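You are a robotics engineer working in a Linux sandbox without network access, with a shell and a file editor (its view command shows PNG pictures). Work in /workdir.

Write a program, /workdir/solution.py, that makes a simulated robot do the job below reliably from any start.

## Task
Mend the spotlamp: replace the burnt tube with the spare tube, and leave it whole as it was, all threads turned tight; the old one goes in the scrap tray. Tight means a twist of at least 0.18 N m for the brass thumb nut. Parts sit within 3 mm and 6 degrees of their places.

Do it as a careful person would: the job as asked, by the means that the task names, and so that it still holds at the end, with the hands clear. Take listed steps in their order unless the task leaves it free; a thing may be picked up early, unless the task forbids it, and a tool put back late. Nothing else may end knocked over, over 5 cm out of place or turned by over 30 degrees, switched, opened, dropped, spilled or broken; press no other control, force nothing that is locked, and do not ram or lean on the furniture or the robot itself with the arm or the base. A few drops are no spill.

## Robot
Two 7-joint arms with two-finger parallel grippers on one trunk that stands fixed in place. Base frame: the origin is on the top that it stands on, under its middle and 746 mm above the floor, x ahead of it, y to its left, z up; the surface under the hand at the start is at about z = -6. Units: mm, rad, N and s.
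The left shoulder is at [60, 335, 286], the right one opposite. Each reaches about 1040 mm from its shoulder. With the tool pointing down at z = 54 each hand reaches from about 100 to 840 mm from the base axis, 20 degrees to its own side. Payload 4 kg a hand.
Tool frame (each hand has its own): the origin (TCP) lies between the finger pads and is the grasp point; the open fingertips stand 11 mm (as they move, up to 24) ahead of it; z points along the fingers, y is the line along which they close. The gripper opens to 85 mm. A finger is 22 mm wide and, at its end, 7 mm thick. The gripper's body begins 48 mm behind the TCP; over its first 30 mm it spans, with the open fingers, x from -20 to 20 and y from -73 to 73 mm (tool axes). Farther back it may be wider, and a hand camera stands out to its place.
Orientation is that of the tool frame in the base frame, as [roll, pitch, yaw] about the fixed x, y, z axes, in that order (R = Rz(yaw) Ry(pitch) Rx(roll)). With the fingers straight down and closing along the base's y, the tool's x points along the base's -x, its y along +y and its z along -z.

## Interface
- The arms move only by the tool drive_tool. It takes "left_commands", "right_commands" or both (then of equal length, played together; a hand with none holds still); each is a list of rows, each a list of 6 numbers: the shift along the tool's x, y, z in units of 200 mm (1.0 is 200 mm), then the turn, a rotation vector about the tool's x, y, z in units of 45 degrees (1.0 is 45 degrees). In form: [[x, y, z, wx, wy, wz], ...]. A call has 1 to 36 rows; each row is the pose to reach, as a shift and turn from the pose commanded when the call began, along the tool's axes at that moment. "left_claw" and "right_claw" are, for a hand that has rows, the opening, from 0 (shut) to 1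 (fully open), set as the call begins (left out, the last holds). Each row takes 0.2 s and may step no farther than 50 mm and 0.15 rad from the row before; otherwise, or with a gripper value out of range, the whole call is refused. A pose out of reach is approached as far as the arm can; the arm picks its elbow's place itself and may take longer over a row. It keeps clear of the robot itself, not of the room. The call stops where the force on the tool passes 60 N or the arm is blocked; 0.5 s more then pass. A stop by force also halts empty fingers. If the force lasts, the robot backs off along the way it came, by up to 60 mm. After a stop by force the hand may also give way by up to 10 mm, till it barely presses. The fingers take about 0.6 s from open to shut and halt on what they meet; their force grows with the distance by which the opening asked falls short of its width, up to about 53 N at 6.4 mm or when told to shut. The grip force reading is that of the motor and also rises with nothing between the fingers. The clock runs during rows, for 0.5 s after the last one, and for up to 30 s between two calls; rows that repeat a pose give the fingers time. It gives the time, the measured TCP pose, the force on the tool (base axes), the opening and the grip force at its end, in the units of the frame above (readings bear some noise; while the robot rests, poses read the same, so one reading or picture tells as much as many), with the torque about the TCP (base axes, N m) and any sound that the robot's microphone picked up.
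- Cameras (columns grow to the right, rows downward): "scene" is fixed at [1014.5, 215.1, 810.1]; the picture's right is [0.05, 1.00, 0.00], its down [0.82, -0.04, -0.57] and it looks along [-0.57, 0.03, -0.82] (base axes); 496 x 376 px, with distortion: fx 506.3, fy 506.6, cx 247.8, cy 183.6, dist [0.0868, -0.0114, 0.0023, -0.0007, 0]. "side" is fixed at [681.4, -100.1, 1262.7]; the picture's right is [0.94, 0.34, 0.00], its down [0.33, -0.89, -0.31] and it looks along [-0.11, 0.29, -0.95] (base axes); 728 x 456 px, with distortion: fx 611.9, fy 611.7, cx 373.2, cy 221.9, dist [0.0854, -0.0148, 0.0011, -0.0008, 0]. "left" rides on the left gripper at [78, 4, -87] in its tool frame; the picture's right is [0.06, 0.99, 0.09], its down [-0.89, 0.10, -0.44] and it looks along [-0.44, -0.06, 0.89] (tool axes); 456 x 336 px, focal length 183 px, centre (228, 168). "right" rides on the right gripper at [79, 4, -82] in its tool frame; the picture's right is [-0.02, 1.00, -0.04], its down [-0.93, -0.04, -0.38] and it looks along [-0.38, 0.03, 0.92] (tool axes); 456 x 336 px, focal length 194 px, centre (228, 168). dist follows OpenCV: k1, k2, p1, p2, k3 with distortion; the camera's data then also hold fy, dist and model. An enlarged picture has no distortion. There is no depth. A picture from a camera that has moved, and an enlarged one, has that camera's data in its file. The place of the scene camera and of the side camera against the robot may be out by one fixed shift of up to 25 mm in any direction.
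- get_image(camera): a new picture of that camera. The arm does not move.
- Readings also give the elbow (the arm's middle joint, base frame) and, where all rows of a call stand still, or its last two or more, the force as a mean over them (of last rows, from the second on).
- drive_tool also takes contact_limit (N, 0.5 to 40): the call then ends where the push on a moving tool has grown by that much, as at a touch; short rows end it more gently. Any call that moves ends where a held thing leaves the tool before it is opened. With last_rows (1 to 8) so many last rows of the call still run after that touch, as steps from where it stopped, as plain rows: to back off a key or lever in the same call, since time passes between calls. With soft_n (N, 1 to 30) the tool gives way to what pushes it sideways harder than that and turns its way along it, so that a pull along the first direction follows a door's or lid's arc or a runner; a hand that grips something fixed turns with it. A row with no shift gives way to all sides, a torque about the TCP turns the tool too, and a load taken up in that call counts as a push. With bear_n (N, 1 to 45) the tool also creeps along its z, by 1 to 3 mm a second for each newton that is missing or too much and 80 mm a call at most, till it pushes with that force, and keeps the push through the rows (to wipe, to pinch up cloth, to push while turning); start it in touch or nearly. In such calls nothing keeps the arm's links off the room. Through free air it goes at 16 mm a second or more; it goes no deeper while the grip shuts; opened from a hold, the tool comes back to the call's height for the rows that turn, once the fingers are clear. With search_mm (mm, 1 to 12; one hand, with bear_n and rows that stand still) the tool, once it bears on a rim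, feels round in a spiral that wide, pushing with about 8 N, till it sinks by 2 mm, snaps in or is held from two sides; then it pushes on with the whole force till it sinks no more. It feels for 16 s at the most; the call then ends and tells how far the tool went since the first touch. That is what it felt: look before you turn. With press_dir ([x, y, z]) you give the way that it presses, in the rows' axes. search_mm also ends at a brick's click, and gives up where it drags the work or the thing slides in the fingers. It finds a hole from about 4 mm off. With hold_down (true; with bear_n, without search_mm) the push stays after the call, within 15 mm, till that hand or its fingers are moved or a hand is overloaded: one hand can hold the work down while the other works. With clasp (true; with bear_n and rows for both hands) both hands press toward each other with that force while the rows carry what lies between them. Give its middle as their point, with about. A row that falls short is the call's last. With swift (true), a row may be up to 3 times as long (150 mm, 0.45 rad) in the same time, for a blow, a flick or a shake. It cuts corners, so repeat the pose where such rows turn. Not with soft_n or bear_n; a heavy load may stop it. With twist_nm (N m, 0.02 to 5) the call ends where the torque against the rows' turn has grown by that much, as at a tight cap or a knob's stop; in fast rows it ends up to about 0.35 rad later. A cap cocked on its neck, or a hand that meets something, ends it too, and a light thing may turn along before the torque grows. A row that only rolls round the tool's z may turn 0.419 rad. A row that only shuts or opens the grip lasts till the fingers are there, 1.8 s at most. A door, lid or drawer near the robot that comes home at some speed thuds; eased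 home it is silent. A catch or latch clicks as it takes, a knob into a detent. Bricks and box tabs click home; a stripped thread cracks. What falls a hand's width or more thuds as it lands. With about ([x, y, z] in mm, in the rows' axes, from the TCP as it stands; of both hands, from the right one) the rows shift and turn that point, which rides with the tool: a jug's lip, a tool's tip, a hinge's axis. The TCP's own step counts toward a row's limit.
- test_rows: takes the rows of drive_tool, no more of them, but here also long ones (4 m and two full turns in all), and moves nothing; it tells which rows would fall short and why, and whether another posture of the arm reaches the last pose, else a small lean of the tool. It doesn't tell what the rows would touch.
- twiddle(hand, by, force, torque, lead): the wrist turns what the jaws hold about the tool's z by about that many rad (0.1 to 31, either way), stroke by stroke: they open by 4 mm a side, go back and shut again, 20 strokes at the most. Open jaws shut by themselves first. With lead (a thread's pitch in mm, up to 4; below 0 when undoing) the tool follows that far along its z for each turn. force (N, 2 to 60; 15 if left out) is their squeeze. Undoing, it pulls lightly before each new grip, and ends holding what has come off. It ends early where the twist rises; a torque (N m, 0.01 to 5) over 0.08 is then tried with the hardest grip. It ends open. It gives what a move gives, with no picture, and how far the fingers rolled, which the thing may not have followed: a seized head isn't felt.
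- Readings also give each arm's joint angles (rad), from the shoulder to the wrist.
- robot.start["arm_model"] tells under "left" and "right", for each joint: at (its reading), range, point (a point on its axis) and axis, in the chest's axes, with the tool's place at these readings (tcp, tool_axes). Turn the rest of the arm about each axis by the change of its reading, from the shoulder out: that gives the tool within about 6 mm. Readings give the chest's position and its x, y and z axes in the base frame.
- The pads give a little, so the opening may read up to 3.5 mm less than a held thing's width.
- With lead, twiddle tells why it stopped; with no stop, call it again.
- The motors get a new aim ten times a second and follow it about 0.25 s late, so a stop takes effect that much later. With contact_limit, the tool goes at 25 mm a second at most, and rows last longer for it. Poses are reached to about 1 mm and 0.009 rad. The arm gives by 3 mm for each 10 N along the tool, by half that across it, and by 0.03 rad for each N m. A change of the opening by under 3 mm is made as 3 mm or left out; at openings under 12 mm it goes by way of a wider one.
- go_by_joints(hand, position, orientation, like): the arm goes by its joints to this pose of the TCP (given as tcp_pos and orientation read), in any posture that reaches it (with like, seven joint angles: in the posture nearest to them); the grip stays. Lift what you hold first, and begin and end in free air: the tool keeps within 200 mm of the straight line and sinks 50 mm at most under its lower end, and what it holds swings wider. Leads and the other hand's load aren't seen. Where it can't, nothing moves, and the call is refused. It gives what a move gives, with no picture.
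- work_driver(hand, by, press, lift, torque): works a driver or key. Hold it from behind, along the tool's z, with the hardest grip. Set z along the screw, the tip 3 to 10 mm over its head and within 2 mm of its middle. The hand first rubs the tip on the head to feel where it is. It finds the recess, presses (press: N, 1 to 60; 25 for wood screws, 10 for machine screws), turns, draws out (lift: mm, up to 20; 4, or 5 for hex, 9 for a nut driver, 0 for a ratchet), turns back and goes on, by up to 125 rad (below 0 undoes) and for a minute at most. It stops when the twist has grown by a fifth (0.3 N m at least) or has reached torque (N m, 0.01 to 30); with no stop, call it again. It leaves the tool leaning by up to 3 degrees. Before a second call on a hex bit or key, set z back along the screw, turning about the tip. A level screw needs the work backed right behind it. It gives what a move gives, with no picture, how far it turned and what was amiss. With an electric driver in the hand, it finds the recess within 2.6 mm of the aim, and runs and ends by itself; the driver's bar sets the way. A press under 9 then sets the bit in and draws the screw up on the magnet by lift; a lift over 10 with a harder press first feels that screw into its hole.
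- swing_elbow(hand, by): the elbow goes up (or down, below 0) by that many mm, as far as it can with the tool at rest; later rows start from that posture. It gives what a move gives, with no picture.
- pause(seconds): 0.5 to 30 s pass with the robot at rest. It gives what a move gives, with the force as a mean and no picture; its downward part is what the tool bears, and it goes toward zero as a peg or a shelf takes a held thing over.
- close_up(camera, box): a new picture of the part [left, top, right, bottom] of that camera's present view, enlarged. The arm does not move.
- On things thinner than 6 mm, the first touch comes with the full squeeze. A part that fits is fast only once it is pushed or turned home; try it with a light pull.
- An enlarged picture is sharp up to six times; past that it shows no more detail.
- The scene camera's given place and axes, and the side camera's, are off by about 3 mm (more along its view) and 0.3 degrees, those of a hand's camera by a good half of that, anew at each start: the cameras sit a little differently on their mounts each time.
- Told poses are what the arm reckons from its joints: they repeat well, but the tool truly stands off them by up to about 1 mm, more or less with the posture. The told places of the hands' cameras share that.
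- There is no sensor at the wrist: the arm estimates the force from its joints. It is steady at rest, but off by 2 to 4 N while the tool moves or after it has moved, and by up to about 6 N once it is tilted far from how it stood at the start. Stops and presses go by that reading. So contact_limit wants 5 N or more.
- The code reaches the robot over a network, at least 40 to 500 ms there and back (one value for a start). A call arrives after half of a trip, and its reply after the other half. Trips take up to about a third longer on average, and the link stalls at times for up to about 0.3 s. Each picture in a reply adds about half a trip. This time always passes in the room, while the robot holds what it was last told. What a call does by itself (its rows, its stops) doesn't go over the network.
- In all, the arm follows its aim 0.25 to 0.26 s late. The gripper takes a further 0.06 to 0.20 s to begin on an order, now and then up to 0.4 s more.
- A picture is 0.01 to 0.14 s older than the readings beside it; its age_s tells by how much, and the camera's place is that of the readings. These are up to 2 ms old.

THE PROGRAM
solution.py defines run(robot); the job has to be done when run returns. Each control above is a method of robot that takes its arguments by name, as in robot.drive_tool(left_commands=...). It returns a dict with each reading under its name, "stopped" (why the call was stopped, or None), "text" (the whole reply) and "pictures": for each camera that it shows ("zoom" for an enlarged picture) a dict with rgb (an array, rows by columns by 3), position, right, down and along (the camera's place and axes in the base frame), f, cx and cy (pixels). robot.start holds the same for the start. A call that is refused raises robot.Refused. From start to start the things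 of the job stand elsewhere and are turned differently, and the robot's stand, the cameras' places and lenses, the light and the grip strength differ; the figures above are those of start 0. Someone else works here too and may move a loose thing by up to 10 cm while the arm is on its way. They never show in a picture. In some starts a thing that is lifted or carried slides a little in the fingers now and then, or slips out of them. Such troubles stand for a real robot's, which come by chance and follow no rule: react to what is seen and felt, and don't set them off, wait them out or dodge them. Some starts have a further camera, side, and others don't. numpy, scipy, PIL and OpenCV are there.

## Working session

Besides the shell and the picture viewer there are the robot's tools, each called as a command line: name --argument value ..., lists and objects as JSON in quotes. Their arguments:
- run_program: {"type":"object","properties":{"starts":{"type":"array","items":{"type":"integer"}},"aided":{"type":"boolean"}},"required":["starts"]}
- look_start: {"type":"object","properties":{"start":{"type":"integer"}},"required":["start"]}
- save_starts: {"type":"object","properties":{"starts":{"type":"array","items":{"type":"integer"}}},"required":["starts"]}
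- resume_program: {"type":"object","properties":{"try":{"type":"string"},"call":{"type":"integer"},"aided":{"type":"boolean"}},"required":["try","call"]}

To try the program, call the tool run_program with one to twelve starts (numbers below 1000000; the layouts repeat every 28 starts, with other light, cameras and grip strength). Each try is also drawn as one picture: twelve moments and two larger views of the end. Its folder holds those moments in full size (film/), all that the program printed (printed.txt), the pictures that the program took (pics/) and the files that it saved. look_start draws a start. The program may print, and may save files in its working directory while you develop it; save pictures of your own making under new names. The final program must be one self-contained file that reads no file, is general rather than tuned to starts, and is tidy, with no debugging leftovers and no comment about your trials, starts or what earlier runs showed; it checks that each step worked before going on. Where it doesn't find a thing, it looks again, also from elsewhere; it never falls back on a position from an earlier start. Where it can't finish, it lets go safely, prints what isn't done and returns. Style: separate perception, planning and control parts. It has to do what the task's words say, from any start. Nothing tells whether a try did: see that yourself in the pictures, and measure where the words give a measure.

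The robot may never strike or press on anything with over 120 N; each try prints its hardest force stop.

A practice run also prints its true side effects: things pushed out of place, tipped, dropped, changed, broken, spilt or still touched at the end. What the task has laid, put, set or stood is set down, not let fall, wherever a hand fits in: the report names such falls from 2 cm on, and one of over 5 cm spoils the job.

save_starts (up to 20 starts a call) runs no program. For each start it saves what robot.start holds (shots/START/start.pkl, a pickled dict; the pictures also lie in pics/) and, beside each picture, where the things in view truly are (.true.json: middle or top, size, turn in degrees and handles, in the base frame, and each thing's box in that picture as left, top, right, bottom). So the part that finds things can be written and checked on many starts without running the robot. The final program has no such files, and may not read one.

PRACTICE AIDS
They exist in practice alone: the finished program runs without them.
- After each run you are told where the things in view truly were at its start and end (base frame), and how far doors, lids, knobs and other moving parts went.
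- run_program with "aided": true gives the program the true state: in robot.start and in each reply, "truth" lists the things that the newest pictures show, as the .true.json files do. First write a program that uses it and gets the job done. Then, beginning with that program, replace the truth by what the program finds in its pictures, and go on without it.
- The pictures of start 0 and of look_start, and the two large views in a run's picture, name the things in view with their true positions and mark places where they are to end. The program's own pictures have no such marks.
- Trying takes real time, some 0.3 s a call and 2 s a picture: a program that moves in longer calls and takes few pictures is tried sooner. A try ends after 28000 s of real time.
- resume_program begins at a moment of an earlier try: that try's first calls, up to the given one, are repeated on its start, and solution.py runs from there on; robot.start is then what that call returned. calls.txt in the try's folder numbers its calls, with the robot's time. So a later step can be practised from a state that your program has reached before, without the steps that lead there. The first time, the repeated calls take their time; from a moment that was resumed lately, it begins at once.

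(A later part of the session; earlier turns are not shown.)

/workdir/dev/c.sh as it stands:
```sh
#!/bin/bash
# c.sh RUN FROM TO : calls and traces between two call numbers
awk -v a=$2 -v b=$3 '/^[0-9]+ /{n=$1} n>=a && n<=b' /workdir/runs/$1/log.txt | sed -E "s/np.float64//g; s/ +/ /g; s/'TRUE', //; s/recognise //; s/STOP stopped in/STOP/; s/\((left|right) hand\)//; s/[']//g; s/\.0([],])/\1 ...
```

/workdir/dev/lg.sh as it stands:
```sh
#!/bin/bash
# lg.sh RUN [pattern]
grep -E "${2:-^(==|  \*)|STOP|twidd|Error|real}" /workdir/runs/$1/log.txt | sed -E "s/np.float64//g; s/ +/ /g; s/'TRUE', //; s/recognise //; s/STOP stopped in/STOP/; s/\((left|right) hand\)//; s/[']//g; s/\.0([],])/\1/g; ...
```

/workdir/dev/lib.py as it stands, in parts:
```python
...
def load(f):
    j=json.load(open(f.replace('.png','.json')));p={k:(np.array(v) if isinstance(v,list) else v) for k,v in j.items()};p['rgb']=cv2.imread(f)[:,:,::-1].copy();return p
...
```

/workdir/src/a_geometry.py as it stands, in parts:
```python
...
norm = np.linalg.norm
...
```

```bash
cd /workdir && dev/lg.sh 022_start26 '^== step [678]|SETBACK' | tail -12; n=$(grep -m1 '== step 7' runs/022_start26/log.txt | awk '{print $NF}'); W=220 dev/c.sh 022_start26 $n $((n+22))
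```

```text
 * SETBACK the near thumb nut did not come off in the fingers: the twist at the wrist rose to the torque asked for
== step 6 scrap_burnt [] call 187
== step 7 fit_spare [] call 211
 * SETBACK the fingers met something on their way to the spare tube
== step 7 fit_spare [] call 222
 * SETBACK the fingers met something on their way to the spare tube
== step 7 fit_spare [] call 232
 * SETBACK the fingers met something on their way to the spare tube
== step 7 fit_spare [] call 242
 * SETBACK the fingers met something on their way to the spare tube
== step 7 fit_spare [] call 252
 * SETBACK the fingers met something on their way to the spare tube
212 drive l 6 {left_c: 1.0} t 834.0 [840.2 238.5 130.8] h37.0 [ -2. -17.] F [0.1 -1.2 -0.3] Tz -0.17 w 85.2 g 0.1 j -0.731 
 * #36 SPARE [906.44 248.33 4.07] yaw 37.1 tilt 0.0 d [-0.08 -0.11 0.1 ] sup 0.98 col 0.79 ([907 248 4] 37 11 -6.0)
215 drive l 6 {left_c: 0.35} t 836.7 [885.9 257.4 47.9] h39.8 [ -9.2 -24.9] F [1.6 -0.8 -0.4] Tz 0.07 w 29.6 g 0.0 j -0.627 
216 drive l 2 t 837.8 [886.4 256.3 48.2] h39.8 [ -9.3 -25. ] F [1.5 -0.1 -0.3] Tz 0.04 w 29.6 g 0.0 j -0.628 
 * #37 SPARE [906.35 248.43 4.06] yaw 37.1 tilt 0.0 d [-0.02 0.14 -0. ] sup 0.99 col 0.95 ([907 248 4] 37 11 -6.0)
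219 drive l 8 {contac: 6.5} t 840.8 [895.7 252.3 27.3] h39.8 [ -9.3 -25. ] F [1.4 -0.4 1.1] Tz -0.02 w 29.6 g 0.2 j -0.637 STOP row 8 : touch 
220 drive l 6 {contac: 6.5} t 842.5 [897.2 252.1 27.4] h39.8 [ -9.3 -25. ] F [0.7 -0.9 0.4] Tz 0.09 w 29.6 g 0.0 j -0.639 STOP row 5 : touch 
 * short 7.890 [-1.96 1.02] True
 * SETBACK the fingers met something on their way to the spare tube
221 drive l 3 {left_c: 0.44} t 844.0 [896 251.7 27.8] h39.8 [ -9.3 -25. ] F [-0.1 -1.8 3.6] Tz 0.05 w 37.6 g 0.0 j -0.639 
222 drive l 6 t 845.9 [883.5 257 52.7] h39.8 [ -9.3 -25. ] F [0.3 -1.7 -1.5] Tz 0.12 w 37.6 g 0.1 j -0.625 
== step 7 fit_spare [] call 222
223 drive l 6 {left_c: 1.0} t 847.9 [840.2 240.2 131.5] h36.9 [ -1.9 -17.1] F [0.6 -1.1 -1.6] Tz -0.16 w 84.8 g 0.1 j -0.724 
 * #38 SPARE [906.32 248.47 4.12] yaw 37.1 tilt 0.1 d [-0.01 0.18 0.06] sup 0.99 col 0.79 ([907 248 4] 37 11 -6.0)
226 drive l 6 {left_c: 0.35} t 850.6 [886.1 256.4 48.9] h39.7 [ -9.3 -24.5] F [1.1 -0.7 -0.6] Tz 0.02 w 30.0 g 0.0 j -0.628 
 * #39 SPARE [906.24 248.43 4.22] yaw 37.1 tilt 0.1 d [-0.09 0.02 0.09] sup 1.00 col 0.95 ([907 248 4] 37 11 -6.0)
229 drive l 9 {contac: 6.5} t 853.7 [895.8 252.5 27.5] h39.7 [ -9.2 -24.5] F [0 -0.2 0.1] Tz -0.03 w 30.0 g 0.1 j -0.639 STOP row 9 : touch 
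230 drive l 6 {contac: 6.5} t 855.2 [896.8 252.3 27.3] h39.7 [ -9.3 -24.4] F [-0.5 -2.3 0.1] Tz -0.02 w 30.0 g 0.2 j -0.639 STOP row 4 : touch 
 * short 7.875 [-2.23 1.09] True
 * SETBACK the fingers met something on their way to the spare tube
231 drive l 3 {left_c: 0.45} t 856.7 [896.8 252.2 27.4] h39.7 [ -9.3 -24.4] F [1.7 -2 2.1] Tz -0.12 w 38.0 g 0.2 j -0.641 
232 drive l 6 t 858.6 [883 257.3 53.3] h39.7 [ -9.2 -24.6] F [0.5 -0.7 -0.8] Tz -0.21 w 38.0 g 0.0 j -0.625 
== step 7 fit_spare [] call 232
233 drive l 6 {left_c: 1.0} t 860.6 [840.7 240.1 131.8] h37.3 [ -1.9 -17.2] F [2 -1 -1.1] Tz -0.16 w 85.2 g 0.0 j -0.733 
 * #40 SPARE [906.38 248.51 4.21] yaw 37.1 tilt 0.1 d [ 0.07 -0.01 0.08] sup 0.98 col 0.79 ([907 248 4] 37 11 -6.0)
```

View /workdir/runs/022_start26/film.png

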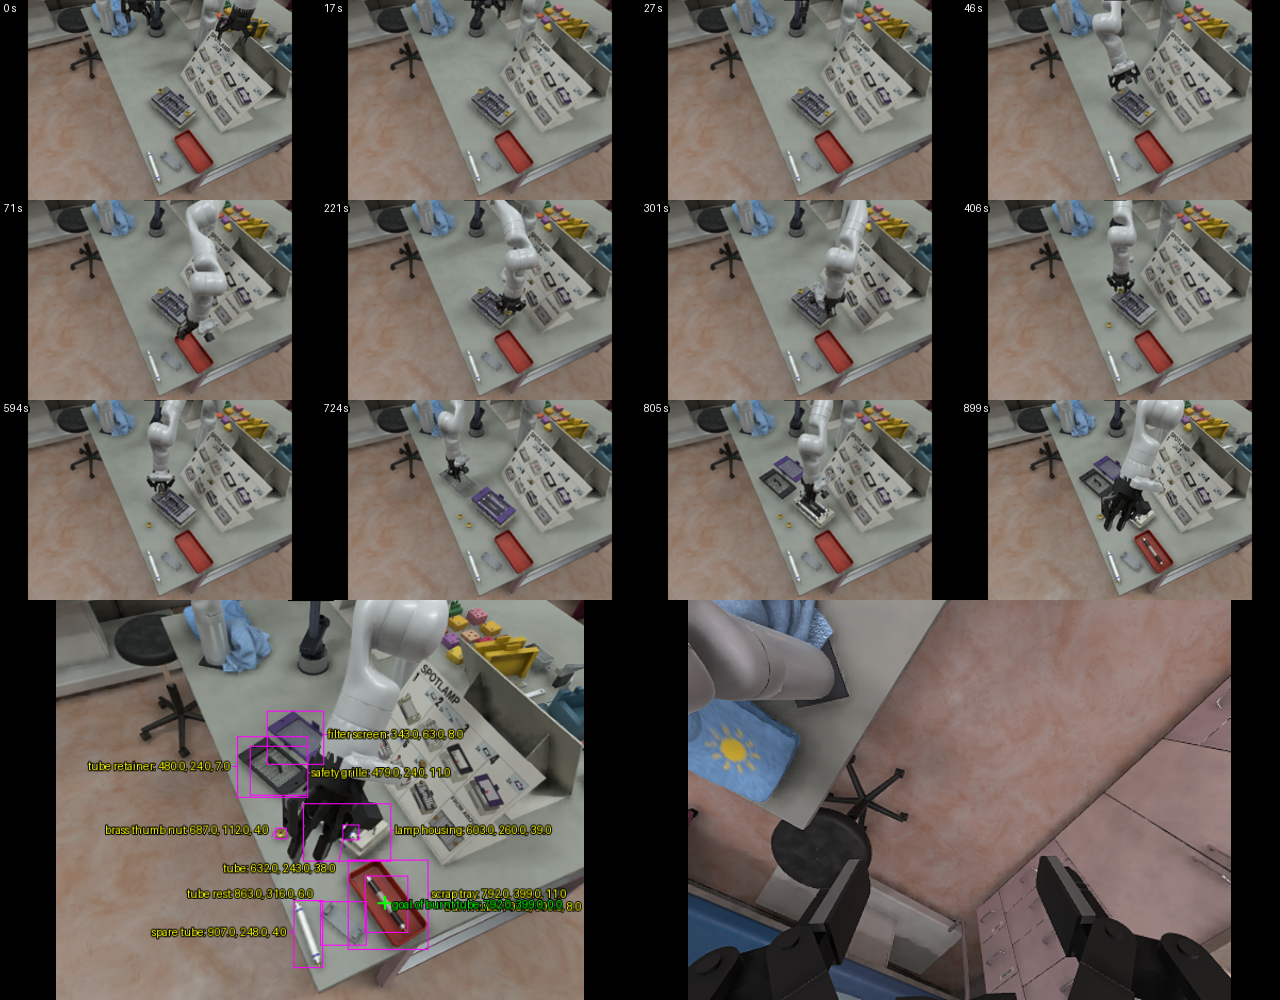

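```bash
cd /workdir && n=$(grep -m1 '== step 6' runs/022_start10/log.txt | awk '{print $NF}'); W=200 dev/c.sh 022_start10 $((n+8)) $((n+34)); cat dev/lib2.py | head -30
```

```text
176 drive r 3 {right_: 0.13} t 741.8 [627.5 -26.7 57.1] h-51.4 [ 0.1 -0.3] F [0.5 0.3 3.7] Tz 0.07 w 14.5 g 18.9 j -1.187 
177 drive r 5 {contac: 10} t 743.4 [627.3 -26.8 78.9] h-51.4 [ 0.1 -0.4] F [1.2 -1 2.1] Tz -0.12 w 14.5 g 18.7 j -1.192 
178 drive r 33 t 750.6 [814.7 -33.3 112.1] h105.7 [ 8.8 -19.5] F [-1.1 -0.7 1.6] Tz 0.02 w 14.5 g 19.0 j 1.449 
 * #23 TRAY [830.54 11.85 2.09] yaw 106.0 tilt 0.0 d [-0.58 0.13 0.37] sup 0.91 col 0.91 ([833 11 13] 16 0 -1.0)
180 drive r 9 t 753.2 [821.6 9.2 71.8] h106.0 [ 8. -27.4] F [1.6 -1.7 2] Tz 0.04 w 14.5 g 18.9 j 1.333 
 * #24 BURNT [828.44 11.12 58.73] yaw 102.2 tilt 29.5 d [-0.15 0.17 3.9 ] sup 0.91 col 0.86 ([829 13 56] 106 17 47.0)
 * held [-0.14 -0.19 -3.9 ] [-0.08 -6.29 0.93]
183 drive r 4 t 755.9 [824 7.9 59] h108.6 [ 14.5 -25.7] F [0.4 -1.2 2.1] Tz -0.06 w 14.5 g 18.5 j 1.478 
184 drive r 21 {contac: 6.5} t 758.8 [825.4 8.4 31.5] h108.7 [ 14.4 -25.7] F [1.9 -1.1 5.2] Tz 0.07 w 14.5 g 18.4 j 1.477 STOP row 12 : touch 
185 drive r 17 {contac: 6.5} t 761.5 [825.6 8.8 30.7] h108.4 [ 14.1 -25.8] F [0.6 -0.6 4.5] Tz -0.03 w 14.5 g 19.4 j 1.468 STOP row 11 : touch 
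 * short 7.920 [1.43 0.44] True
186 drive r 7 t 763.5 [823.8 8 68.4] h108.9 [ 14.5 -25.2] F [0.8 0.5 2] Tz -0.11 w 14.5 g 18.3 j 1.482 
 * SETBACK something is in the way in the scrap tray
187 drive r 5 {contac: 10} t 765.1 [823.2 8 90.6] h108.9 [ 14.5 -25.2] F [-0.3 -0.6 3.2] Tz -0.2 w 14.5 g 19.2 j 1.48 
 * layouts 16 1
188 drive r 25 t 770.9 [430.3 -244.4 65.7] h9.3 [ 1.2 -6.6] F [1.5 0.3 3.3] Tz 0.03 w 14.5 g 19.2 j 0.232 
 * #25 BURNT [ 433.59 -244.13 48.66] yaw 9.7 tilt 7.1 d [ 1.61 -0.27 -2.26] sup 0.92 col 0.95 ([433 -244 48] 9 13 32.0)
 * held [1.34 0.31 2.43] [ 0.03 6.74 -1.13]
191 drive r 4 t 772.6 [432.2 -245.9 58.7] h8.4 [-0.2 0.1] F [0.9 -1.1 2.3] Tz 0.06 w 14.5 g 18.8 j 0.19 
192 drive r 21 {contac: 6.5} t 776.8 [432.4 -246 24.6] h8.3 [0.1 0. ] F [0 0 3.7] Tz -0.09 w 14.5 g 19.1 j 0.225 STOP row 18 : touch 
 * short 0.984 [ 0.71 -0.26] True
193 drive r 3 {right_: 0.31} t 778.1 [432.4 -245.9 24.5] h8.3 [-0.3 0.2] F [1.8 -1.1 3.7] Tz -0.13 w 26.4 g 0.2 j 0.215 
194 drive r 5 t 779.7 [432.2 -245.8 55.4] h8.3 [-0.1 0.6] F [0.8 -0.7 1.5] Tz -0.08 w 26.4 g 0.0 j 0.19 
== step 6 scrap_burnt [] call 194
195 drive r 5 {right_: 1.0} t 781.4 [399.7 -256.4 97.3] h8.7 [ 0.1 -0.3] F [1.1 -0.4 2.7] Tz 0.06 w 84.7 g 0.1 j 0.166 
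 * #26 BURNT [ 433.52 -245.32 4.15] yaw 8.5 tilt 2.9 d [-0.09 0.8 -3.15] sup 0.89 col 0.95 ([433 -245 7] 8 11 -2.0)
198 drive r 6 {right_: 0.34} t 785.2 [435.8 -244.7 53.6] h8.7 [-0.6 3. ] F [0.9 -0.2 3.4] Tz 0.08 w 28.7 g 0.0 j 0.178 
 * #27 BURNT [ 432.85 -245.52 3.93] yaw 8.5 tilt 2.9 d [-0.68 -0.1 -0.25] sup 0.82 col 0.95 ([433 -245 7] 8 11 -2.0)
201 drive r 8 {contac: 6.5} t 787.8 [435 -245 23.6] h8.7 [-0.4 2.9] F [-0.6 -1.8 5.5] Tz 0.0 w 28.7 g 0.5 j 0.202 
 * short 1.712 [0.62 0.11] False
202 drive r 2 t 788.8 [434.6 -244.5 23.7] h8.1 [-1. 2.5] F [1.3 -0.5 4] Tz -0.02 w 28.7 g 0.3 j 0.182 
exec(open('/workdir/dev/lib.py').read())
def fits(run):
    F,P=pickle.load(open(glob.glob(f'/workdir/runs/{run}/fits.pkl')[0],'rb'))
    def pic(n): return dict(P[n],rgb=cv2.imdecode(P[n]['rgb'],1)[:,:,::-1].copy())
    def view(n,mount,tool,w,light,wide=False):
        p=pic(n)
        if wide: p=dict(pic(n-3),rgb=np.vstack([np.hstack([pic(n-3)['rgb'],pic(n-2)['rgb']]),np.hstack([pic(n-1)['rgb'],p['rgb']])]))
        return View(p,mount,tool and Pose(*tool),w,light)
    def get(i):
        n,tag,name,g,f,s,vs=F[i];return globals()[name],Pose(*g),Pose(*f),s,[view(*v) for v in vs]
    return F,P,get,view
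def show(run,idx,cols=4,k=1):
    F,P,get,_=fits(run);ims=[]
    for i in idx:
        kind,g,f,s,V=get(i);ims+=[overlay(getattr(kind,'shape',kind),f,s,v,k) for v in V]
    sheet(ims,cols)
if __name__=='__main__' and len(sys.argv)>2 and sys.argv[0].endswith('lib2.py'): show(sys.argv[1],list(map(int,sys.argv[2:])))
def all_views(run,mount=None,light=None):
    """every picture of a run as a View with its tool pose (from the log); stitched ones under their last call"""
    import re
    F,P,get,view=fits(run);T={}
    for l in open(glob.glob(f'/workdir/runs/{run}/log.txt')[0]):
        m=re.match(r'(\d+) \w+ [lr] .* t [\d.]+ (\[.*?\]) h(\S+) \[(.*?)\] F .* w (\S+) g',l)
        if m: T[int(m[1])]=((vec(*eval(m[2])),tool_axes(np.radians(float(m[3])),np.radians([*map(float,m[4].split()),0]))),float(m[5]))
    out={}
    for n in P:
        k=max([t for t in T if t<n],default=None)
        if k is None: continue
        wide=all(n-j in P and abs(P[n-j]['f']-P[n]['f'])<.01 for j in range(4)) and P[n]['cx']<1
        v=view(n,mount,T[k][0],T[k][1],light,wide);v.kind='wide' if wide else 'plain' if abs(P[n]['cx']-228)<.01 and P[n]['f']<230 else 'zoom';out[n]=v
```

```bash
cd /workdir && cat > /tmp/r.py <<'E'
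import json,glob,numpy as np
S={'left':np.array([60,335]),'right':np.array([60,-335])}
for s in range(28):
    T={}
    for f in glob.glob(f'shots/{s}/pics/*.true.json'):
        d=json.load(open(f)); d=d if isinstance(d,list) else d.get('things',d)
        for t in d: T[t['name']]=t
    L=T['lamp housing']; c=np.array(L['centre'][:2]); y=np.radians(L['yaw']); u=np.array([np.cos(y),np.sin(y)])
    side=min(S,key=lambda k:max(np.linalg.norm(c+x*u-S[k]) for x in(-87,87)))
    o=f"{s:2d} {side:5s}"
    for n in('lamp housing','spare tube','scrap tray'):
        if n not in T: o+=' ?';continue
        t=T[n];v=np.array(t['centre'][:2])-S[side];a=(t['yaw']-np.degrees(np.arctan2(v[1],v[0]))+90)%180-90
        v2=np.array(t['centre'][:2])-S['left' if side=='right' else 'right']
        o+=f" | {n[:5]} d{np.linalg.norm(v):4.0f} a{a:4.0f} (o{np.linalg.norm(v2):5.0f})"
    print(o)
E
python3 /tmp/r.py
```

```text
 0 left  | lamp  d 396 a  15 (o  765) | spare d 607 a -60 (o  937) | scrap d 536 a -21 (o  746)
 1 left  | lamp  d 416 a  38 (o  827) | spare d 672 a  34 (o  904) | scrap d 636 a  72 (o 1074)
 2 left  | lamp  d 431 a -62 (o  769) | spare d 688 a  17 (o  951) | scrap d 587 a  45 (o  996)
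 3 left  | lamp  d 490 a  49 (o  757) | spare d 748 a  69 (o 1027) | scrap d 627 a  43 (o  990)
 4 left  | lamp  d 549 a  33 (o  761) | spare d 491 a  22 (o  874) | scrap d 664 a  38 (o 1019)
 5 left  | lamp  d 522 a  85 (o  668) | spare d 763 a  36 (o  908) | scrap d 722 a -20 (o  982)
 6 left  | lamp  d 646 a  82 (o  638) | spare d 655 a  57 (o  872) ?
 7 left  | lamp  d 551 a  86 (o  604) | spare d 714 a -32 (o  807) | scrap d 593 a -48 (o  849)
 8 right | lamp  d 574 a  43 (o  660) | spare d 737 a -76 (o  776) ?
 9 right | lamp  d 416 a -60 (o  646) | spare d 621 a  46 (o  859) ?
10 right | lamp  d 647 a -81 (o  674) | spare d 638 a -31 (o  813) ?
11 left  | lamp  d 497 a -71 (o  698) | spare d 743 a  29 (o  965) | scrap d 649 a -90 (o  969)
12 right | lamp  d 559 a  -9 (o  769) | spare d 701 a   6 (o  986) ?
13 left  | lamp  d 505 a  37 (o  910) | spare d 728 a  38 (o 1003) | scrap d 651 a  25 (o 1081)
14 left  | lamp  d 505 a -90 (o  747) | spare d 721 a  46 (o 1006) | scrap d 622 a  33 (o 1009)
15 left  | lamp  d 628 a  70 (o  702) | spare d 774 a  17 (o  959) | scrap d 568 a -41 (o  813)
16 left  | lamp  d 377 a  25 (o  732) | spare d 704 a  39 (o 1034) | scrap d 501 a  26 (o  970)
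17 right | lamp  d 497 a -15 (o  762) | spare d 713 a  10 (o  963) | scrap d 774 a  66 (o  879)
18 left  | lamp  d 356 a   0 (o  768) | spare d 633 a -78 (o 1075) | scrap d 499 a  40 (o  944)
19 left  | lamp  d 667 a  58 (o  700) | spare d 768 a  55 (o  955) | scrap d 621 a -85 (o  902)
20 right | lamp  d 470 a -31 (o  715) | spare d 686 a  31 (o 1002) ?
21 left  | lamp  d 341 a  55 (o  780) | spare d 598 a  49 (o  994) | scrap d 537 a  52 (o 1046)
22 left  | lamp  d 628 a  48 (o  774) | spare d 755 a  44 (o  966) ?
23 left  | lamp  d 462 a  78 (o  737) | spare d 552 a -54 (o  875) | scrap d 623 a  52 (o 1030)
24 left  | lamp  d 478 a  75 (o  695) | spare d 759 a  56 (o  932) | scrap d 604 a -13 (o  920)
25 left  | lamp  d 449 a  49 (o  851) | spare d 689 a  58 (o 1001) | scrap d 629 a  19 (o 1090)
26 left  | lamp  d 548 a  67 (o  806) | spare d 851 a  43 (o 1028) ?
27 left  | lamp  d 471 a  21 (o  678) | spare d 789 a -62 (o  927) | scrap d 699 a -59 (o  947)
```

```bash
cd /workdir && W=190 dev/c.sh 022_start10 205 226;  W=190 dev/c.sh 022_start6 172 190
```

```text
205 drive r 26 t 797.7 [815.5 -36.6 114.7] h105.6 [ 8.6 -19.6] F [1.2 -0.6 2.9] Tz -0.1 w 14.5 g 20.9 j 1.454 
 * #28 TRAY [830.54 12.84 2.23] yaw 106.2 tilt 0.0 d [ 0.95 -0.27 0.14] sup 0.89 col 0.92 ([833 11 13] 16 0 -1.0)
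207 drive r 7 t 800.3 [820.4 10.3 73.2] h106.4 [ 8.2 -27.8] F [0.9 -0.6 2.2] Tz 0.09 w 14.5 g 21.3 j 1.321 
 * #29 BURNT [828.38 12.17 58.37] yaw 108.4 tilt 29.1 d [0.02 0.91 2.87] sup 0.90 col 0.95 ([828 12 58] 108 18 45.0)
 * held [ 0.02 -0.91 -2.87] [-0. 3.72 -0.37]
210 drive r 4 t 802.0 [822.5 12.8 60.9] h104.9 [ 4.6 -28.4] F [-0.8 -1.7 1.9] Tz 0.1 w 14.5 g 21.2 j 1.246 
211 drive r 21 {contac: 6.5} t 805.6 [823.3 12.5 30.1] h105.0 [ 4.5 -28.8] F [-1.3 0.3 5.8] Tz -0.15 w 14.5 g 21.4 j 1.23 STOP row 15 : touch 
212 drive r 13 {contac: 6.5} t 808.0 [823.4 12.9 30] h105.1 [ 4.3 -28.9] F [0.5 -0.9 6.2] Tz 0.0 w 14.5 g 21.1 j 1.229 STOP row 9 : touch 
 * short 5.383 [1.04 0.82] True
213 drive r 3 {right_: 0.31} t 809.4 [823.5 13.3 32] h105.0 [ 4.2 -28.5] F [0.2 -0.7 6.5] Tz 0.03 w 26.4 g 0.0 j 1.234 
214 drive r 5 t 811.0 [808.6 10.9 56] h105.0 [ 4.2 -28.5] F [0.6 0.6 2.7] Tz -0.1 w 26.4 g 0.0 j 1.22 
215 drive r 9 {right_: 1.0} t 813.4 [815.8 -32.1 98.1] h106.4 [ 9. -19.6] F [0.2 0.3 2.2] Tz -0.16 w 84.7 g 0.0 j 1.457 
 * #30 BURNT [827.49 11.88 11.47] yaw 106.7 tilt 28.8 d [-0.54 5.76 -1.12] sup 0.93 col 0.89 ([828 13 10] 106 46 0.0)
218 drive r 5 {right_: 1.0} t 815.3 [814.5 -33.5 113.5] h105.9 [ 8.8 -19.7] F [-0.2 0.6 2.8] Tz -0.16 w 84.7 g 0.1 j 1.449 
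 * #31 TRAY [827.95 6.49 -5.92] yaw 106.4 tilt 0.0 d [-5.38 4.25 -8.15] sup 0.98 col 0.92 ([824 9 13] 16 0 -1.0)
 * SETBACK the burnt tube does not lie in the scrap tray
220 drive r 3 {right_: 1.0} t 816.6 [814.5 -33.5 113.4] h105.9 [ 8.8 -19.7] F [-0.1 0.6 2.8] Tz -0.15 w 84.7 g 0.0 j 1.449 
221 drive r 6 t 818.4 [804.6 -37.2 141.4] h105.9 [ 8.8 -19.7] F [1.4 -0.3 4] Tz 0.01 w 84.7 g 0.0 j 1.443 
222 drive r 5 {right_: 1.0} t 820.0 [812.6 -33.6 96.6] h106.4 [ 8.4 -19. ] F [-0.1 -0.6 3.1] Tz -0.13 w 84.7 g 0.0 j 1.456 
 * #32 BURNT [827.49 12.05 11.24] yaw 106.7 tilt 28.8 d [ 0.16 0.07 -0.22] sup 0.93 col 0.95 ([828 13 10] 106 46 0.0)
== step 6 scrap_burnt [] call 224
225 drive r 7 {right_: 1.0} t 822.4 [813.4 -33.8 95.5] h106.9 [ 8.8 -18.8] F [-0.3 0.3 0.8] Tz -0.13 w 84.7 g 0.0 j 1.47 
 * #33 BURNT [827.61 11.9 11.21] yaw 106.7 tilt 28.8 d [-0.18 -0.05 -0.06] sup 0.93 col 0.84 ([828 13 10] 106 46 0.0)
173 drive l 4 t 653.0 [865.4 234.5 59.3] h-54.9 [ 14. -25.3] F [-0.5 -0.4 -1.3] Tz 0.25 w 14.7 g 30.0 j 0.602 
174 drive l 21 {contac: 6.5} t 657.3 [866.3 234.7 27.5] h-54.9 [ 14. -25.3] F [-0.1 1.6 1.6] Tz 0.04 w 14.7 g 29.0 j 0.583 STOP row 18 : touch 
175 drive l 11 {contac: 6.5} t 659.6 [864.8 235 27.4] h-54.9 [ 14.2 -25.5] F [-0.2 -0.5 0.8] Tz -0.01 w 14.7 g 30.1 j 0.576 STOP row 8 : touch 
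 * short 3.860 [-1.13 0.49] True
176 drive l 3 {left_c: 0.32} t 661.0 [865 235 29.2] h-55.0 [ 14.4 -25.2] F [-0.9 -1.7 2.5] Tz 0.09 w 27.5 g 0.1 j 0.581 
177 drive l 5 t 662.7 [851.5 227.2 52.4] h-55.0 [ 14.3 -25. ] F [-2.1 1.1 -1.5] Tz 0.13 w 27.5 g 0.1 j 0.571 
178 drive l 7 {left_c: 1.0} t 664.7 [835.4 268.2 95.5] h-53.3 [ -1.9 -14.2] F [-2 -0.5 -1.2] Tz 0.29 w 84.8 g 0.0 j 0.855 
 * #25 BURNT [880.82 235.29 1.52] yaw -56.7 tilt 30.8 d [ -1.8 -0.1 -11.91] sup 0.45 col 0.16 ([885 239 8] -53 124 -3.0)
181 drive l 16 {left_c: 1.0} t 669.6 [813.6 228 189.4] h50.1 [ -1.9 -15.6] F [0.6 0.2 0] Tz 0.12 w 84.8 g 0.1 j -0.937 
 * rated [((1.1) array([885. 239. 6.])) ((0.68) array([908. 219. 11.])) ((0.57) array([869. 264. -4.]))]
186 drive l 16 {left_c: 1.0} t 674.6 [841 275.2 89.1] h-51.8 [ -1.9 -15. ] F [-1.1 1 -1.2] Tz 0.14 w 84.8 g 0.0 j 0.834 
 * #26 BURNT [885.05 238.5 7.34] yaw 128.6 tilt 2.3 d [-0.42 -0.28 0.99] sup 0.92 col 0.95 ([885 239 8] -53 124 -3.0)
189 drive l 3 {left_c: 1.0} t 676.4 [835.4 266.8 107.7] h-53.3 [ -1.9 -15.1] F [-0.9 -0.4 -0.8] Tz 0.07 w 84.8 g 0.1 j 0.846 
 * #27 TRAY [867.63 230.21 -7.69] yaw 127.4 tilt 0.0 d [ 6.63 8.47 -4.76] sup 0.86 col 0.92 ([868 228 11] 37 0 -3.0)
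== step 7 fit_spare [] call 190
```

```bash
cd /workdir && cat src/d_find.py | sed -n 1,130p
```

```text
# ======================================================================================
# Perception: finding things
# ======================================================================================

def blobs(view, colour, z, sizes):
    """Patches of a colour whose width, were they at height z, lies within `sizes`: their pixels."""
    mask = colour_masks(view.rgb, view.light)[colour].astype(np.uint8)
    mask = cv2.morphologyEx(mask, cv2.MORPH_CLOSE, np.ones((3, 3), np.uint8))
    count, labels, stats, centres = cv2.connectedComponentsWithStats(mask)
    found = []
    for k in range(1, count):
        point = view.on_plane(centres[k], z)
        width = np.sqrt(stats[k, cv2.CC_STAT_AREA]) / view.pixels_per_mm(point)
        if sizes[0] < width < sizes[1] and norm(point) < 1200:
            found.append(np.argwhere(labels == k)[:, ::-1].astype(float))
    return found


def paired_blobs(view, colour, z, sizes, spans):
    """Level poses midway between two patches of a colour that lie a given span apart."""
    points = [view.on_plane(pixels.mean(0), z) for pixels in blobs(view, colour, z, sizes)]
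    return [level((a + b) / 2, bearing(b - a)) for a, b in combinations(points, 2)
            if spans[0] < norm(a - b) < spans[1]]


def distinct(poses, gap):
    """The poses without those that lie within the gap of an earlier one."""
    kept = []
    for pose in poses:
        if all(apart(pose.p, other.p) > gap for other in kept):
            kept.append(pose)
    return kept


def guess_lamps(views):
    """Rough poses of the shut lamp, best first: two brass nuts with purple between, seen by many."""
    grid = np.array(list(product(np.linspace(-100, 100, 60), np.linspace(-62, 62, 40), [-12.])))
    guesses = []
    for view in views:
        for pose in paired_blobs(view, "gold", 76., (11, 45), (150, 215)):
            purple = colour_masks(view.colours(view.project(pose(grid))), view.light)["purple"].mean()
            guesses.append((pose, 1 + min(10 * purple, 1.), view))

    def votes(pose):
        return sum(max([score * np.exp(-(apart(pose.p, other.p) / 45) ** 2
                                       - (wrap(pose.yaw - other.yaw, np.pi) / 0.2) ** 2)
                        for other, score, seen_by in guesses if seen_by is view], default=0.) for view in views)

    return [pose.shifted(-80 * UP)
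            for pose in distinct(sorted((guess[0] for guess in guesses), key=votes, reverse=True), 60)]


class Grid:
    """A square of the base frame's x-y plane, cut into cells; arrays over it are [y, x]."""

    def __init__(self, centre, radius, cell):
        self.cell, self.count = cell, 2 * int(radius / cell)
        self.origin = np.asarray(centre[:2], float) - self.count // 2 * cell

    def points(self, z):
        x, y = np.meshgrid(*(self.origin[:, None] + self.cell * np.arange(self.count)))
        return np.stack([x, y, np.full_like(x, z)], -1)

    def index(self, points):
        return np.round((np.asarray(points)[..., :2] - self.origin) / self.cell).astype(int)

    def picture(self, view, z):
        """The view as if from straight above, true for height z, and the cells that it covers."""
        points = self.points(z)
        return view.colours(view.project(points)), view.shows(points)


def search_shape(shape, scale, view, foot, top, centre, radius, yaws, count=4, cell=1.6):
    """Level poses near a centre at which the shape's edges best meet those of the picture."""
    z = foot + top * scale
    grid = Grid(centre, radius + 1.15 * scale * shape.radius, cell)
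    picture, covered = grid.picture(view, z)
    gradient = np.gradient(np.sqrt(picture + 10), axis=(0, 1))
    field = ((gradient[1] + 1j * gradient[0]) ** 2).sum(2)
    field = ndimage.gaussian_filter(covered * field / (np.abs(field) + 0.06), 0.9)
    spectrum = np.fft.fft2(field)
    best, best_yaw = np.full(field.shape, -1.), np.zeros(field.shape)
    for yaw in yaws:
        pose = level(at_height(centre, foot), yaw)
        points, tangents, _ = shape.outline(pose.inverse()(view.eye) / scale)
        sight = pose(points * scale) - view.eye
        flat = view.eye + sight * (z - view.eye[2]) / sight[:, 2:] - pose.p
        column, row = np.round(flat[:, :2] / cell).astype(int).T % grid.count
        template = np.zeros(field.shape, complex)
        np.add.at(template, (row, column), -((tangents @ pose.R.T) @ (1, 1j, 0)) ** 2 / len(points))
        score = np.fft.ifft2(spectrum * np.fft.fft2(template).conj()).real
        best_yaw[score > best] = yaw
        best = np.maximum(best, score)
    places = grid.points(foot)
    peaks = (best == ndimage.maximum_filter(best, 7)) & (norm((places - centre)[..., :2], axis=2) <= radius)
    order = np.argsort(-best[peaks])[:count]
    return [level(place, yaw) for place, yaw in zip(places[peaks][order], best_yaw[peaks][order])]


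def colour_share(kind, pose, scale, views):
    """The share of the part's coloured points that have its colour in the pictures."""
    marks = pose(kind.marks * scale)
    hits = [colour_masks(view.colours(view.project(marks)), view.light)[kind.colour][view.shows(marks)]
            for view in views]
    return np.concatenate(hits + [[False]]).mean()


def recognise(kind, guess, scale, views, play=None, pivot=(0, 0, 0), least=0.72, tries=40):
    """The part's pose, if the pictures show such a part about where it is guessed to be."""
    def best(fits):
        return max(fits, key=lambda f: f.support + f.snugness + 0.3 * colour_share(kind, f.pose, scale, views))

    play = play or kind.play
    fit = best(fit_shape(kind.shape, guess, scale, views, play, reach, pivot) for reach in (1.2, 3., 8.))
    spreads = np.geomspace(0.7, 2.5, tries)[:, None] * np.minimum(play, (4, 2, 5, 1, 1, 0.02))
    for step in spreads * np.random.default_rng(0).uniform(-1, 1, spreads.shape):
        if fit.support > least + 0.18:
            break
        start = guess.turned(guess.R @ step[3:], guess(pivot)).shifted(guess.R @ step[:3])
        fit = best([fit, fit_shape(kind.shape, start, scale, views, play, 6., pivot)])
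    share = colour_share(kind, fit.pose, scale, views)
    trace("recognise", kind, guess, fit, share, views)  # DEV
    return fit.pose if fit.support > least and share > 0.3 else None


def guess_places(kind, scale, view, foot, centre, radius):
    """Rough poses, best first, at which a wide picture seems to show such a part lying at this height."""
    z = foot + kind.top * scale
    if kind.round:
        guesses = [level(at_height(view.on_plane(pixels.mean(0), z - 5), foot), 0.)
```

```bash
cd /workdir && for s in 3 6 19 20; do echo "--- $s"; n=$(grep -m1 '== step 11' runs/022_start$s/log.txt | awk '{print $NF}'); W=330 dev/c.sh 022_start$s $n 9999 | grep -E 'twidd|==|GRILLE|raised' | sed -E 's/ t [0-9.]+ / /; s/sup .* col [0-9.]+//; s/lead: 1.0//' ; done
```

```text
--- 3
 * #51 GRILLE [541.2 247.31 64.34] yaw 39.4 tilt 0.3 d [ 0.58 -0.91 0.11]  ([541 247 78] 40 0 64.0)
348 twidd l 0 {by: 15 force: 25 torque: 0.3 } [607 304 99.7] h-139.1 [-0.3 -0.2] F [0.4 0.1 0.7] Tz 0.03 w 35.3 g 0.1 j 2.042 [rolled: 14.992]
350 twidd l 0 {by: 15 force: 25 torque: 0.3 } [608.5 303.7 98.9] h160.4 [0.2 0.2] F [-0.1 0.2 0.1] Tz 0.16 w 35.3 g 0.1 j 2.932 [rolled: 13.614]
352 twidd l 0 {by: 15 force: 25 torque: 0.3 } [609.2 303.3 97.2] h160.2 [ 0.7 -0.6] F [-0.1 0 -0.4] Tz -0.08 w 35.3 g 0.0 j 2.916 [rolled: 12.566]
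354 twidd l 0 {by: 4 force: 60 torque: 0.3 } [608.1 304.9 97] h-68.7 [ 0.4 -0. ] F [-0.1 -1.9 -0.3] Tz 0.1 w 35.3 g 0.0 j 0.976 [rolled: 3.997]
355 twidd l 0 {by: 4 force: 60 torque: 0.3 } [608.2 304 96.8] h-68.4 [ 0.6 -0. ] F [-0.1 -1.3 0] Tz 0.04 w 34.6 g 0.0 j 0.967 STOP TORQUE [rolled: 0.716]
356 twidd l 0 {by: 4 force: 60 torque: 0.25 } [607.8 303.6 96.7] h-77.3 [1. 0.2] F [-0.1 0.6 0.2] Tz 0.13 w 35.7 g 0.1 j 1.091 STOP TORQUE [rolled: 0.035]
 * raised 1.027
== step 12 do_up_nut [near thumb nut] call 360
 * #62 GRILLE [539.15 253.34 70.96] yaw 38.7 tilt 15.2 d [1.51 4.29 6.71]  ([529 266 78] 27 0 64.0)
 * #63 GRILLE [529.3 265.63 64.46] yaw 26.4 tilt 0.2 d [-0.83 0.25 0.07]  ([529 266 78] 27 0 64.0)
386 twidd l 0 {by: 15 force: 25 torque: 0.3 } [452.2 228.6 97.7] h-170.0 [ 0.6 -0.7] F [0.9 -1.3 -0.2] Tz 0.06 w 35.3 g 0.0 j 2.065 [rolled: 14.992]
388 twidd l 0 {by: 15 force: 25 torque: 0.3 } [453.2 227.8 95.2] h129.8 [-0.6 -0. ] F [0.9 -0.9 0.2] Tz 0.26 w 35.3 g 0.0 j 2.936 [rolled: 13.614]
390 twidd l 0 {by: 15 force: 25 torque: 0.3 } [452.6 230.2 93.1] h-129.9 [0.1 0.1] F [0.4 -0.6 0.2] Tz 0.17 w 35.7 g 0.1 j 1.508 STOP TORQUE [rolled: 7.662]
391 twidd l 0 {by: 4 force: 60 torque: 0.3 } [451.8 230.3 93.4] h-178.4 [ 0.4 -0.1] F [0.6 -0.7 0.1] Tz 0.04 w 35.7 g 0.0 j 2.173 [rolled: 3.997]
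392 twidd l 0 {by: 4 force: 60 torque: 0.3 } [452.5 231.9 93.2] h-115.9 [ 0.2 -0.4] F [-0.4 -2.6 0.2] Tz 0.07 w 36.0 g 0.1 j 1.311 STOP TORQUE [rolled: 2.601]
393 twidd l 0 {by: 4 force: 60 torque: 0.25 } [452.5 231.5 93.3] h-143.8 [ 0.1 -0.5] F [0 -1.3 -0.7] Tz 0.18 w 35.3 g 0.1 j 1.693 STOP TORQUE [rolled: 0.279]
 * raised 0.802
--- 6
 * #112 GRILLE [611.53 -12.39 63.4 ] yaw 53.0 tilt 0.5 d [ 0.18 -0.64 -0.08]  ([611 -12 77] 52 0 63.0)
== step 11 do_up_nut [far thumb nut] call 710
 * #118 GRILLE [611.17 -12.3 63.37] yaw 53.0 tilt 0.4 d [ 0.04 -0.14 -0.11]  ([611 -12 77] 52 0 63.0)
738 twidd l 0 {by: 15 force: 25 torque: 0.3 } [663.8 58.6 100] h-169.6 [0.4 0.2] F [-0.1 -0.4 -0.4] Tz 0.3 w 35.3 g 0.1 j 2.325 [rolled: 14.992]
739 twidd l 0 {by: 15 force: 25 torque: 0.3 } [664.4 58.5 98.2] h160.5 [0.3 0.2] F [-0.6 -0.6 0.1] Tz 0.12 w 35.3 g 0.1 j 2.822 [rolled: 13.09]
742 twidd l 0 {by: 15 force: 25 torque: 0.3 } [665.6 57.1 96.6] h-83.1 [-0.5 0.4] F [-0.9 -1.6 1.5] Tz 0.25 w 35.3 g 0.1 j 0.946 STOP TORQUE [rolled: 11.449]
743 twidd l 0 {by: 4 force: 60 torque: 0.3 } [665.2 56.3 96.4] h-89.2 [-0.6 0.5] F [0.6 -1 0.9] Tz 0.13 w 35.9 g 0.0 j 1.045 STOP TORQUE [rolled: 0.017]
 * raised 0.007
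== step 12 do_up_nut [near thumb nut] call 747
 * #126 GRILLE [609.09 -8.16 69.14] yaw 49.1 tilt 9.5 d [1.65 3.28 5.66]  ([598 0 77] 41 0 63.0)
 * #127 GRILLE [597.31 -0.15 63.4 ] yaw 41.7 tilt 0.4 d [0.18 0.15 0.13]  ([598 0 77] 41 0 63.0)
776 twidd l 0 {by: 15 force: 25 torque: 0.3 } [529.3 -56.2 99] h-169.5 [ 0.3 -0.5] F [-0.1 1.2 -0.7] Tz 0.22 w 35.9 g 0.0 j 1.95 [rolled: 14.992]
778 twidd l 0 {by: 15 force: 25 torque: 0.3 } [531.5 -57.7 97.6] h140.0 [ 0.3 -0.2] F [-1 0.2 -0.8] Tz 0.29 w 35.9 g 0.0 j 2.747 [rolled: 13.439]
781 twidd l 0 {by: 15 force: 25 torque: 0.3 } [531 -56.8 96.1] h-131.9 [-0.4 0.1] F [-0.2 -0.1 0.3] Tz 0.14 w 36.3 g 0.0 j 1.377 [rolled: 11.956]
783 twidd l 0 {by: 4 force: 60 torque: 0.3 } [531 -56.5 95.5] h-132.9 [ 0.1 -0. ] F [-0.6 0.8 -0.7] Tz 0.13 w 35.3 g 0.1 j 1.388 STOP TORQUE [rolled: 0.017]
 * raised 0
--- 19
 * #63 GRILLE [668.62 13.09 65.75] yaw 60.1 tilt 0.1 d [0.9 0.3 0.37]  ([668 13 81] 60 0 66.0)
== step 11 do_up_nut [far thumb nut] call 372
 * #69 GRILLE [668.68 13.11 65.69] yaw 60.1 tilt 0.1 d [0.82 0.26 0.35]  ([668 13 81] 60 0 66.0)
393 twidd l 0 {by: 15 force: 25 torque: 0.3 } [713 91.7 99.7] h-169.7 [0.3 0.3] F [-1.8 0.1 -0.1] Tz -0.19 w 37.5 g 0.2 j 2.508 [rolled: 14.992]
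394 twidd l 0 {by: 15 force: 25 torque: 0.3 } [712.6 92.4 98.9] h179.6 [ 0.6 -0.1] F [-1.2 -0.8 -0.2] Tz -0.14 w 36.7 g 0.1 j 2.683 [rolled: 12.741]
396 twidd l 0 {by: 15 force: 25 torque: 0.3 } [713 92.3 97.3] h-100.5 [-0.3 -0.2] F [-0.6 -1.1 -1.2] Tz -0.08 w 38.1 g 0.1 j 1.346 STOP TORQUE [rolled: 8.866]
397 twidd l 0 {by: 4 force: 60 torque: 0.3 } [712.5 92.4 97.2] h-101.6 [-0.1 -0.1] F [-0.2 -0.3 -2.6] Tz -0.21 w 35.9 g 0.0 j 1.363 STOP TORQUE [rolled: 0.017]
 * raised 0.970
== step 12 do_up_nut [near thumb nut] call 401
 * #77 GRILLE [668.04 14.24 65.72] yaw 60.5 tilt 0.1 d [1.76 1.1 0.39]  ([668 14 81] 61 0 66.0)
423 twidd l 0 {by: 15 force: 25 torque: 0.3 } [623 -66.4 100.7] h-170.0 [ 0.4 -0.3] F [-0.6 -0.6 0.1] Tz -0.23 w 36.7 g 0.2 j 2.225 [rolled: 14.992]
426 twidd l 0 {by: 15 force: 25 torque: 0.3 } [623.3 -67 98.5] h159.9 [ 0.5 -0.3] F [-0.4 -1.1 -1.2] Tz -0.35 w 37.3 g 0.0 j 2.728 [rolled: 13.09]
428 twidd l 0 {by: 15 force: 25 torque: 0.3 } [622.7 -66.7 97.4] h-87.0 [ 0.1 -0.4] F [-1.3 -0.2 -0.6] Tz -0.13 w 36.7 g 0.0 j 0.846 STOP TORQUE [rolled: 8.308]
429 twidd l 0 {by: 4 force: 60 torque: 0.3 } [622.7 -66.7 97.4] h-101.0 [-0.2 -0.3] F [-0.7 -0.8 -2.2] Tz -0.19 w 38.1 g 0.1 j 1.079 STOP TORQUE [rolled: 0.175]
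 * raised 0.803
--- 20
 * #55 GRILLE [ 514.71 -215.46 57.93] yaw -16.4 tilt 0.1 d [0.51 0.19 0.47]  ([515 -217 74] -16 0 59.0)
328 twidd r 0 {by: 15 force: 25 torque: 0.3 } [601.9 -241.4 91.7] h-110.0 [-0.6 -1.4] F [0.4 -1 0.9] Tz -0.13 w 36.8 g 0.0 j -1.805 [rolled: 14.992]
330 twidd r 0 {by: 15 force: 25 torque: 0.3 } [602.8 -241.1 90.3] h169.8 [-0.5 0.7] F [-1.1 -1.7 1.4] Tz -0.13 w 35.5 g 0.0 j -2.985 [rolled: 13.963]
333 twidd r 0 {by: 15 force: 25 torque: 0.3 } [602.3 -241.4 89.4] h-5.9 [ 0.2 -0.4] F [0.1 -1.2 1.4] Tz -0.06 w 35.5 g 0.0 j -0.253 STOP TORQUE [rolled: 6.964]
334 twidd r 0 {by: 4 force: 60 torque: 0.3 } [602 -241.3 88.6] h-7.8 [-0.1 -0.5] F [-1 -1.3 1.1] Tz 0.08 w 36.8 g 0.2 j -0.284 STOP TORQUE [rolled: 0.017]
 * raised 0.811
== step 12 do_up_nut [near thumb nut] call 338
 * #63 GRILLE [ 514.76 -215.63 57.89] yaw -16.5 tilt 0.1 d [ 0.59 -1.47 0.44]  ([515 -217 74] -16 0 59.0)
360 twidd r 0 {by: 15 force: 25 torque: 0.3 } [428 -190.3 91.9] h-109.8 [-0.1 -1.4] F [0.4 0.8 0] Tz -0.14 w 35.5 g 0.0 j -1.798 [rolled: 14.992]
362 twidd r 0 {by: 15 force: 25 torque: 0.3 } [426.7 -190.9 90.4] h159.8 [-0.1 -0.1] F [0.2 0.1 -0.3] Tz -0.18 w 35.5 g 0.0 j -3.06 [rolled: 14.137]
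364 twidd r 0 {by: 15 force: 25 torque: 0.3 } [426.9 -191.2 89.6] h-14.1 [ 0.1 -0.7] F [-0.9 -0.1 0.2] Tz 0.15 w 36.5 g 0.1 j -0.499 STOP TORQUE [rolled: 6.964]
365 twidd r 0 {by: 4 force: 60 torque: 0.3 } [426.7 -191 89.1] h-20.4 [-0.2 -0.7] F [-0.4 0 0.4] Tz 0.01 w 37.1 g 0.1 j -0.592 STOP TORQUE [rolled: 0.017]
 * raised 1.319
```

```bash
cd /workdir; ls runs | tr '\n' ' '; cat runs/022_start3/printed.txt | tail -5; grep -E "twidd" runs/022_start3/log.txt | head -3 | cut -c1-300;  grep -E " g [5-9][0-9]" runs/022_start3/log.txt | head -1 | cut -c1-200
```

```text
003_start0 004_start0 005_start0 006_start0 007_start0 008_start1 008_start19 008_start20 008_start9 009_start20 010_start0 011_start0 012_start0 013_start0 014_start1 014_start20 015_start0 015_start1 015_start19 015_start20 016_start19 017_start19 018_start19 019_start0 020_start0 021_start1 022_start1 022_start10 022_start19 022_start20 022_start22 022_start26 022_start3 022_start6 The far thumb nut is tight at 0.25 N m.
The near thumb nut is tight at 0.25 N m.
The spotlamp is mended.
62 twidd l 0 {'by': -17.0, 'force': 50.0, 'torque': 0.6, 'lead': -1.0} t 146.4 [609.3, 302.9, 97.3] h-163.8 [-0.1 -0.6] F [0.3, 0.1, -1.0] Tz -0.03 w 34.6 g 0.1 j -2.847  ['fingers rolled: -12.915']
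63 twidd l 0 {'by': -17.0, 'force': 50.0, 'torque': 0.6, 'lead': -1.0} t 218.6 [608.0, 302.8, 99.1] h-163.3 [ 0.6 -0.1] F [0.8, -1.1, -1.7] Tz 0.1 w 34.6 g 0.0 j -2.939  ['fingers rolled: -12.566']
65 twidd l 0 {'by': -17.0, 'force': 50.0, 'torque': 0.6, 'lead': -1.0} t 290.9 [608.6, 302.9, 101.3] h-173.8 [-0.8  0.2] F [0.3, -0.8, -0.5] Tz 0.06 w 34.6 g 0.0 j -2.789  ['fingers rolled: -12.392']
70 twidd l 0 {'by': -17.0, 'force': 50.0, 'torque': 0.6, 'lead': -1.0} t 331.0 [608.3, 303.0, 106.8] h-173.6 [-0.   0.1] F [0.0, -0.6, -1.1] Tz 0.11 w 23.1 g 58.0 j -2.81 STOP it has come off its thre
```

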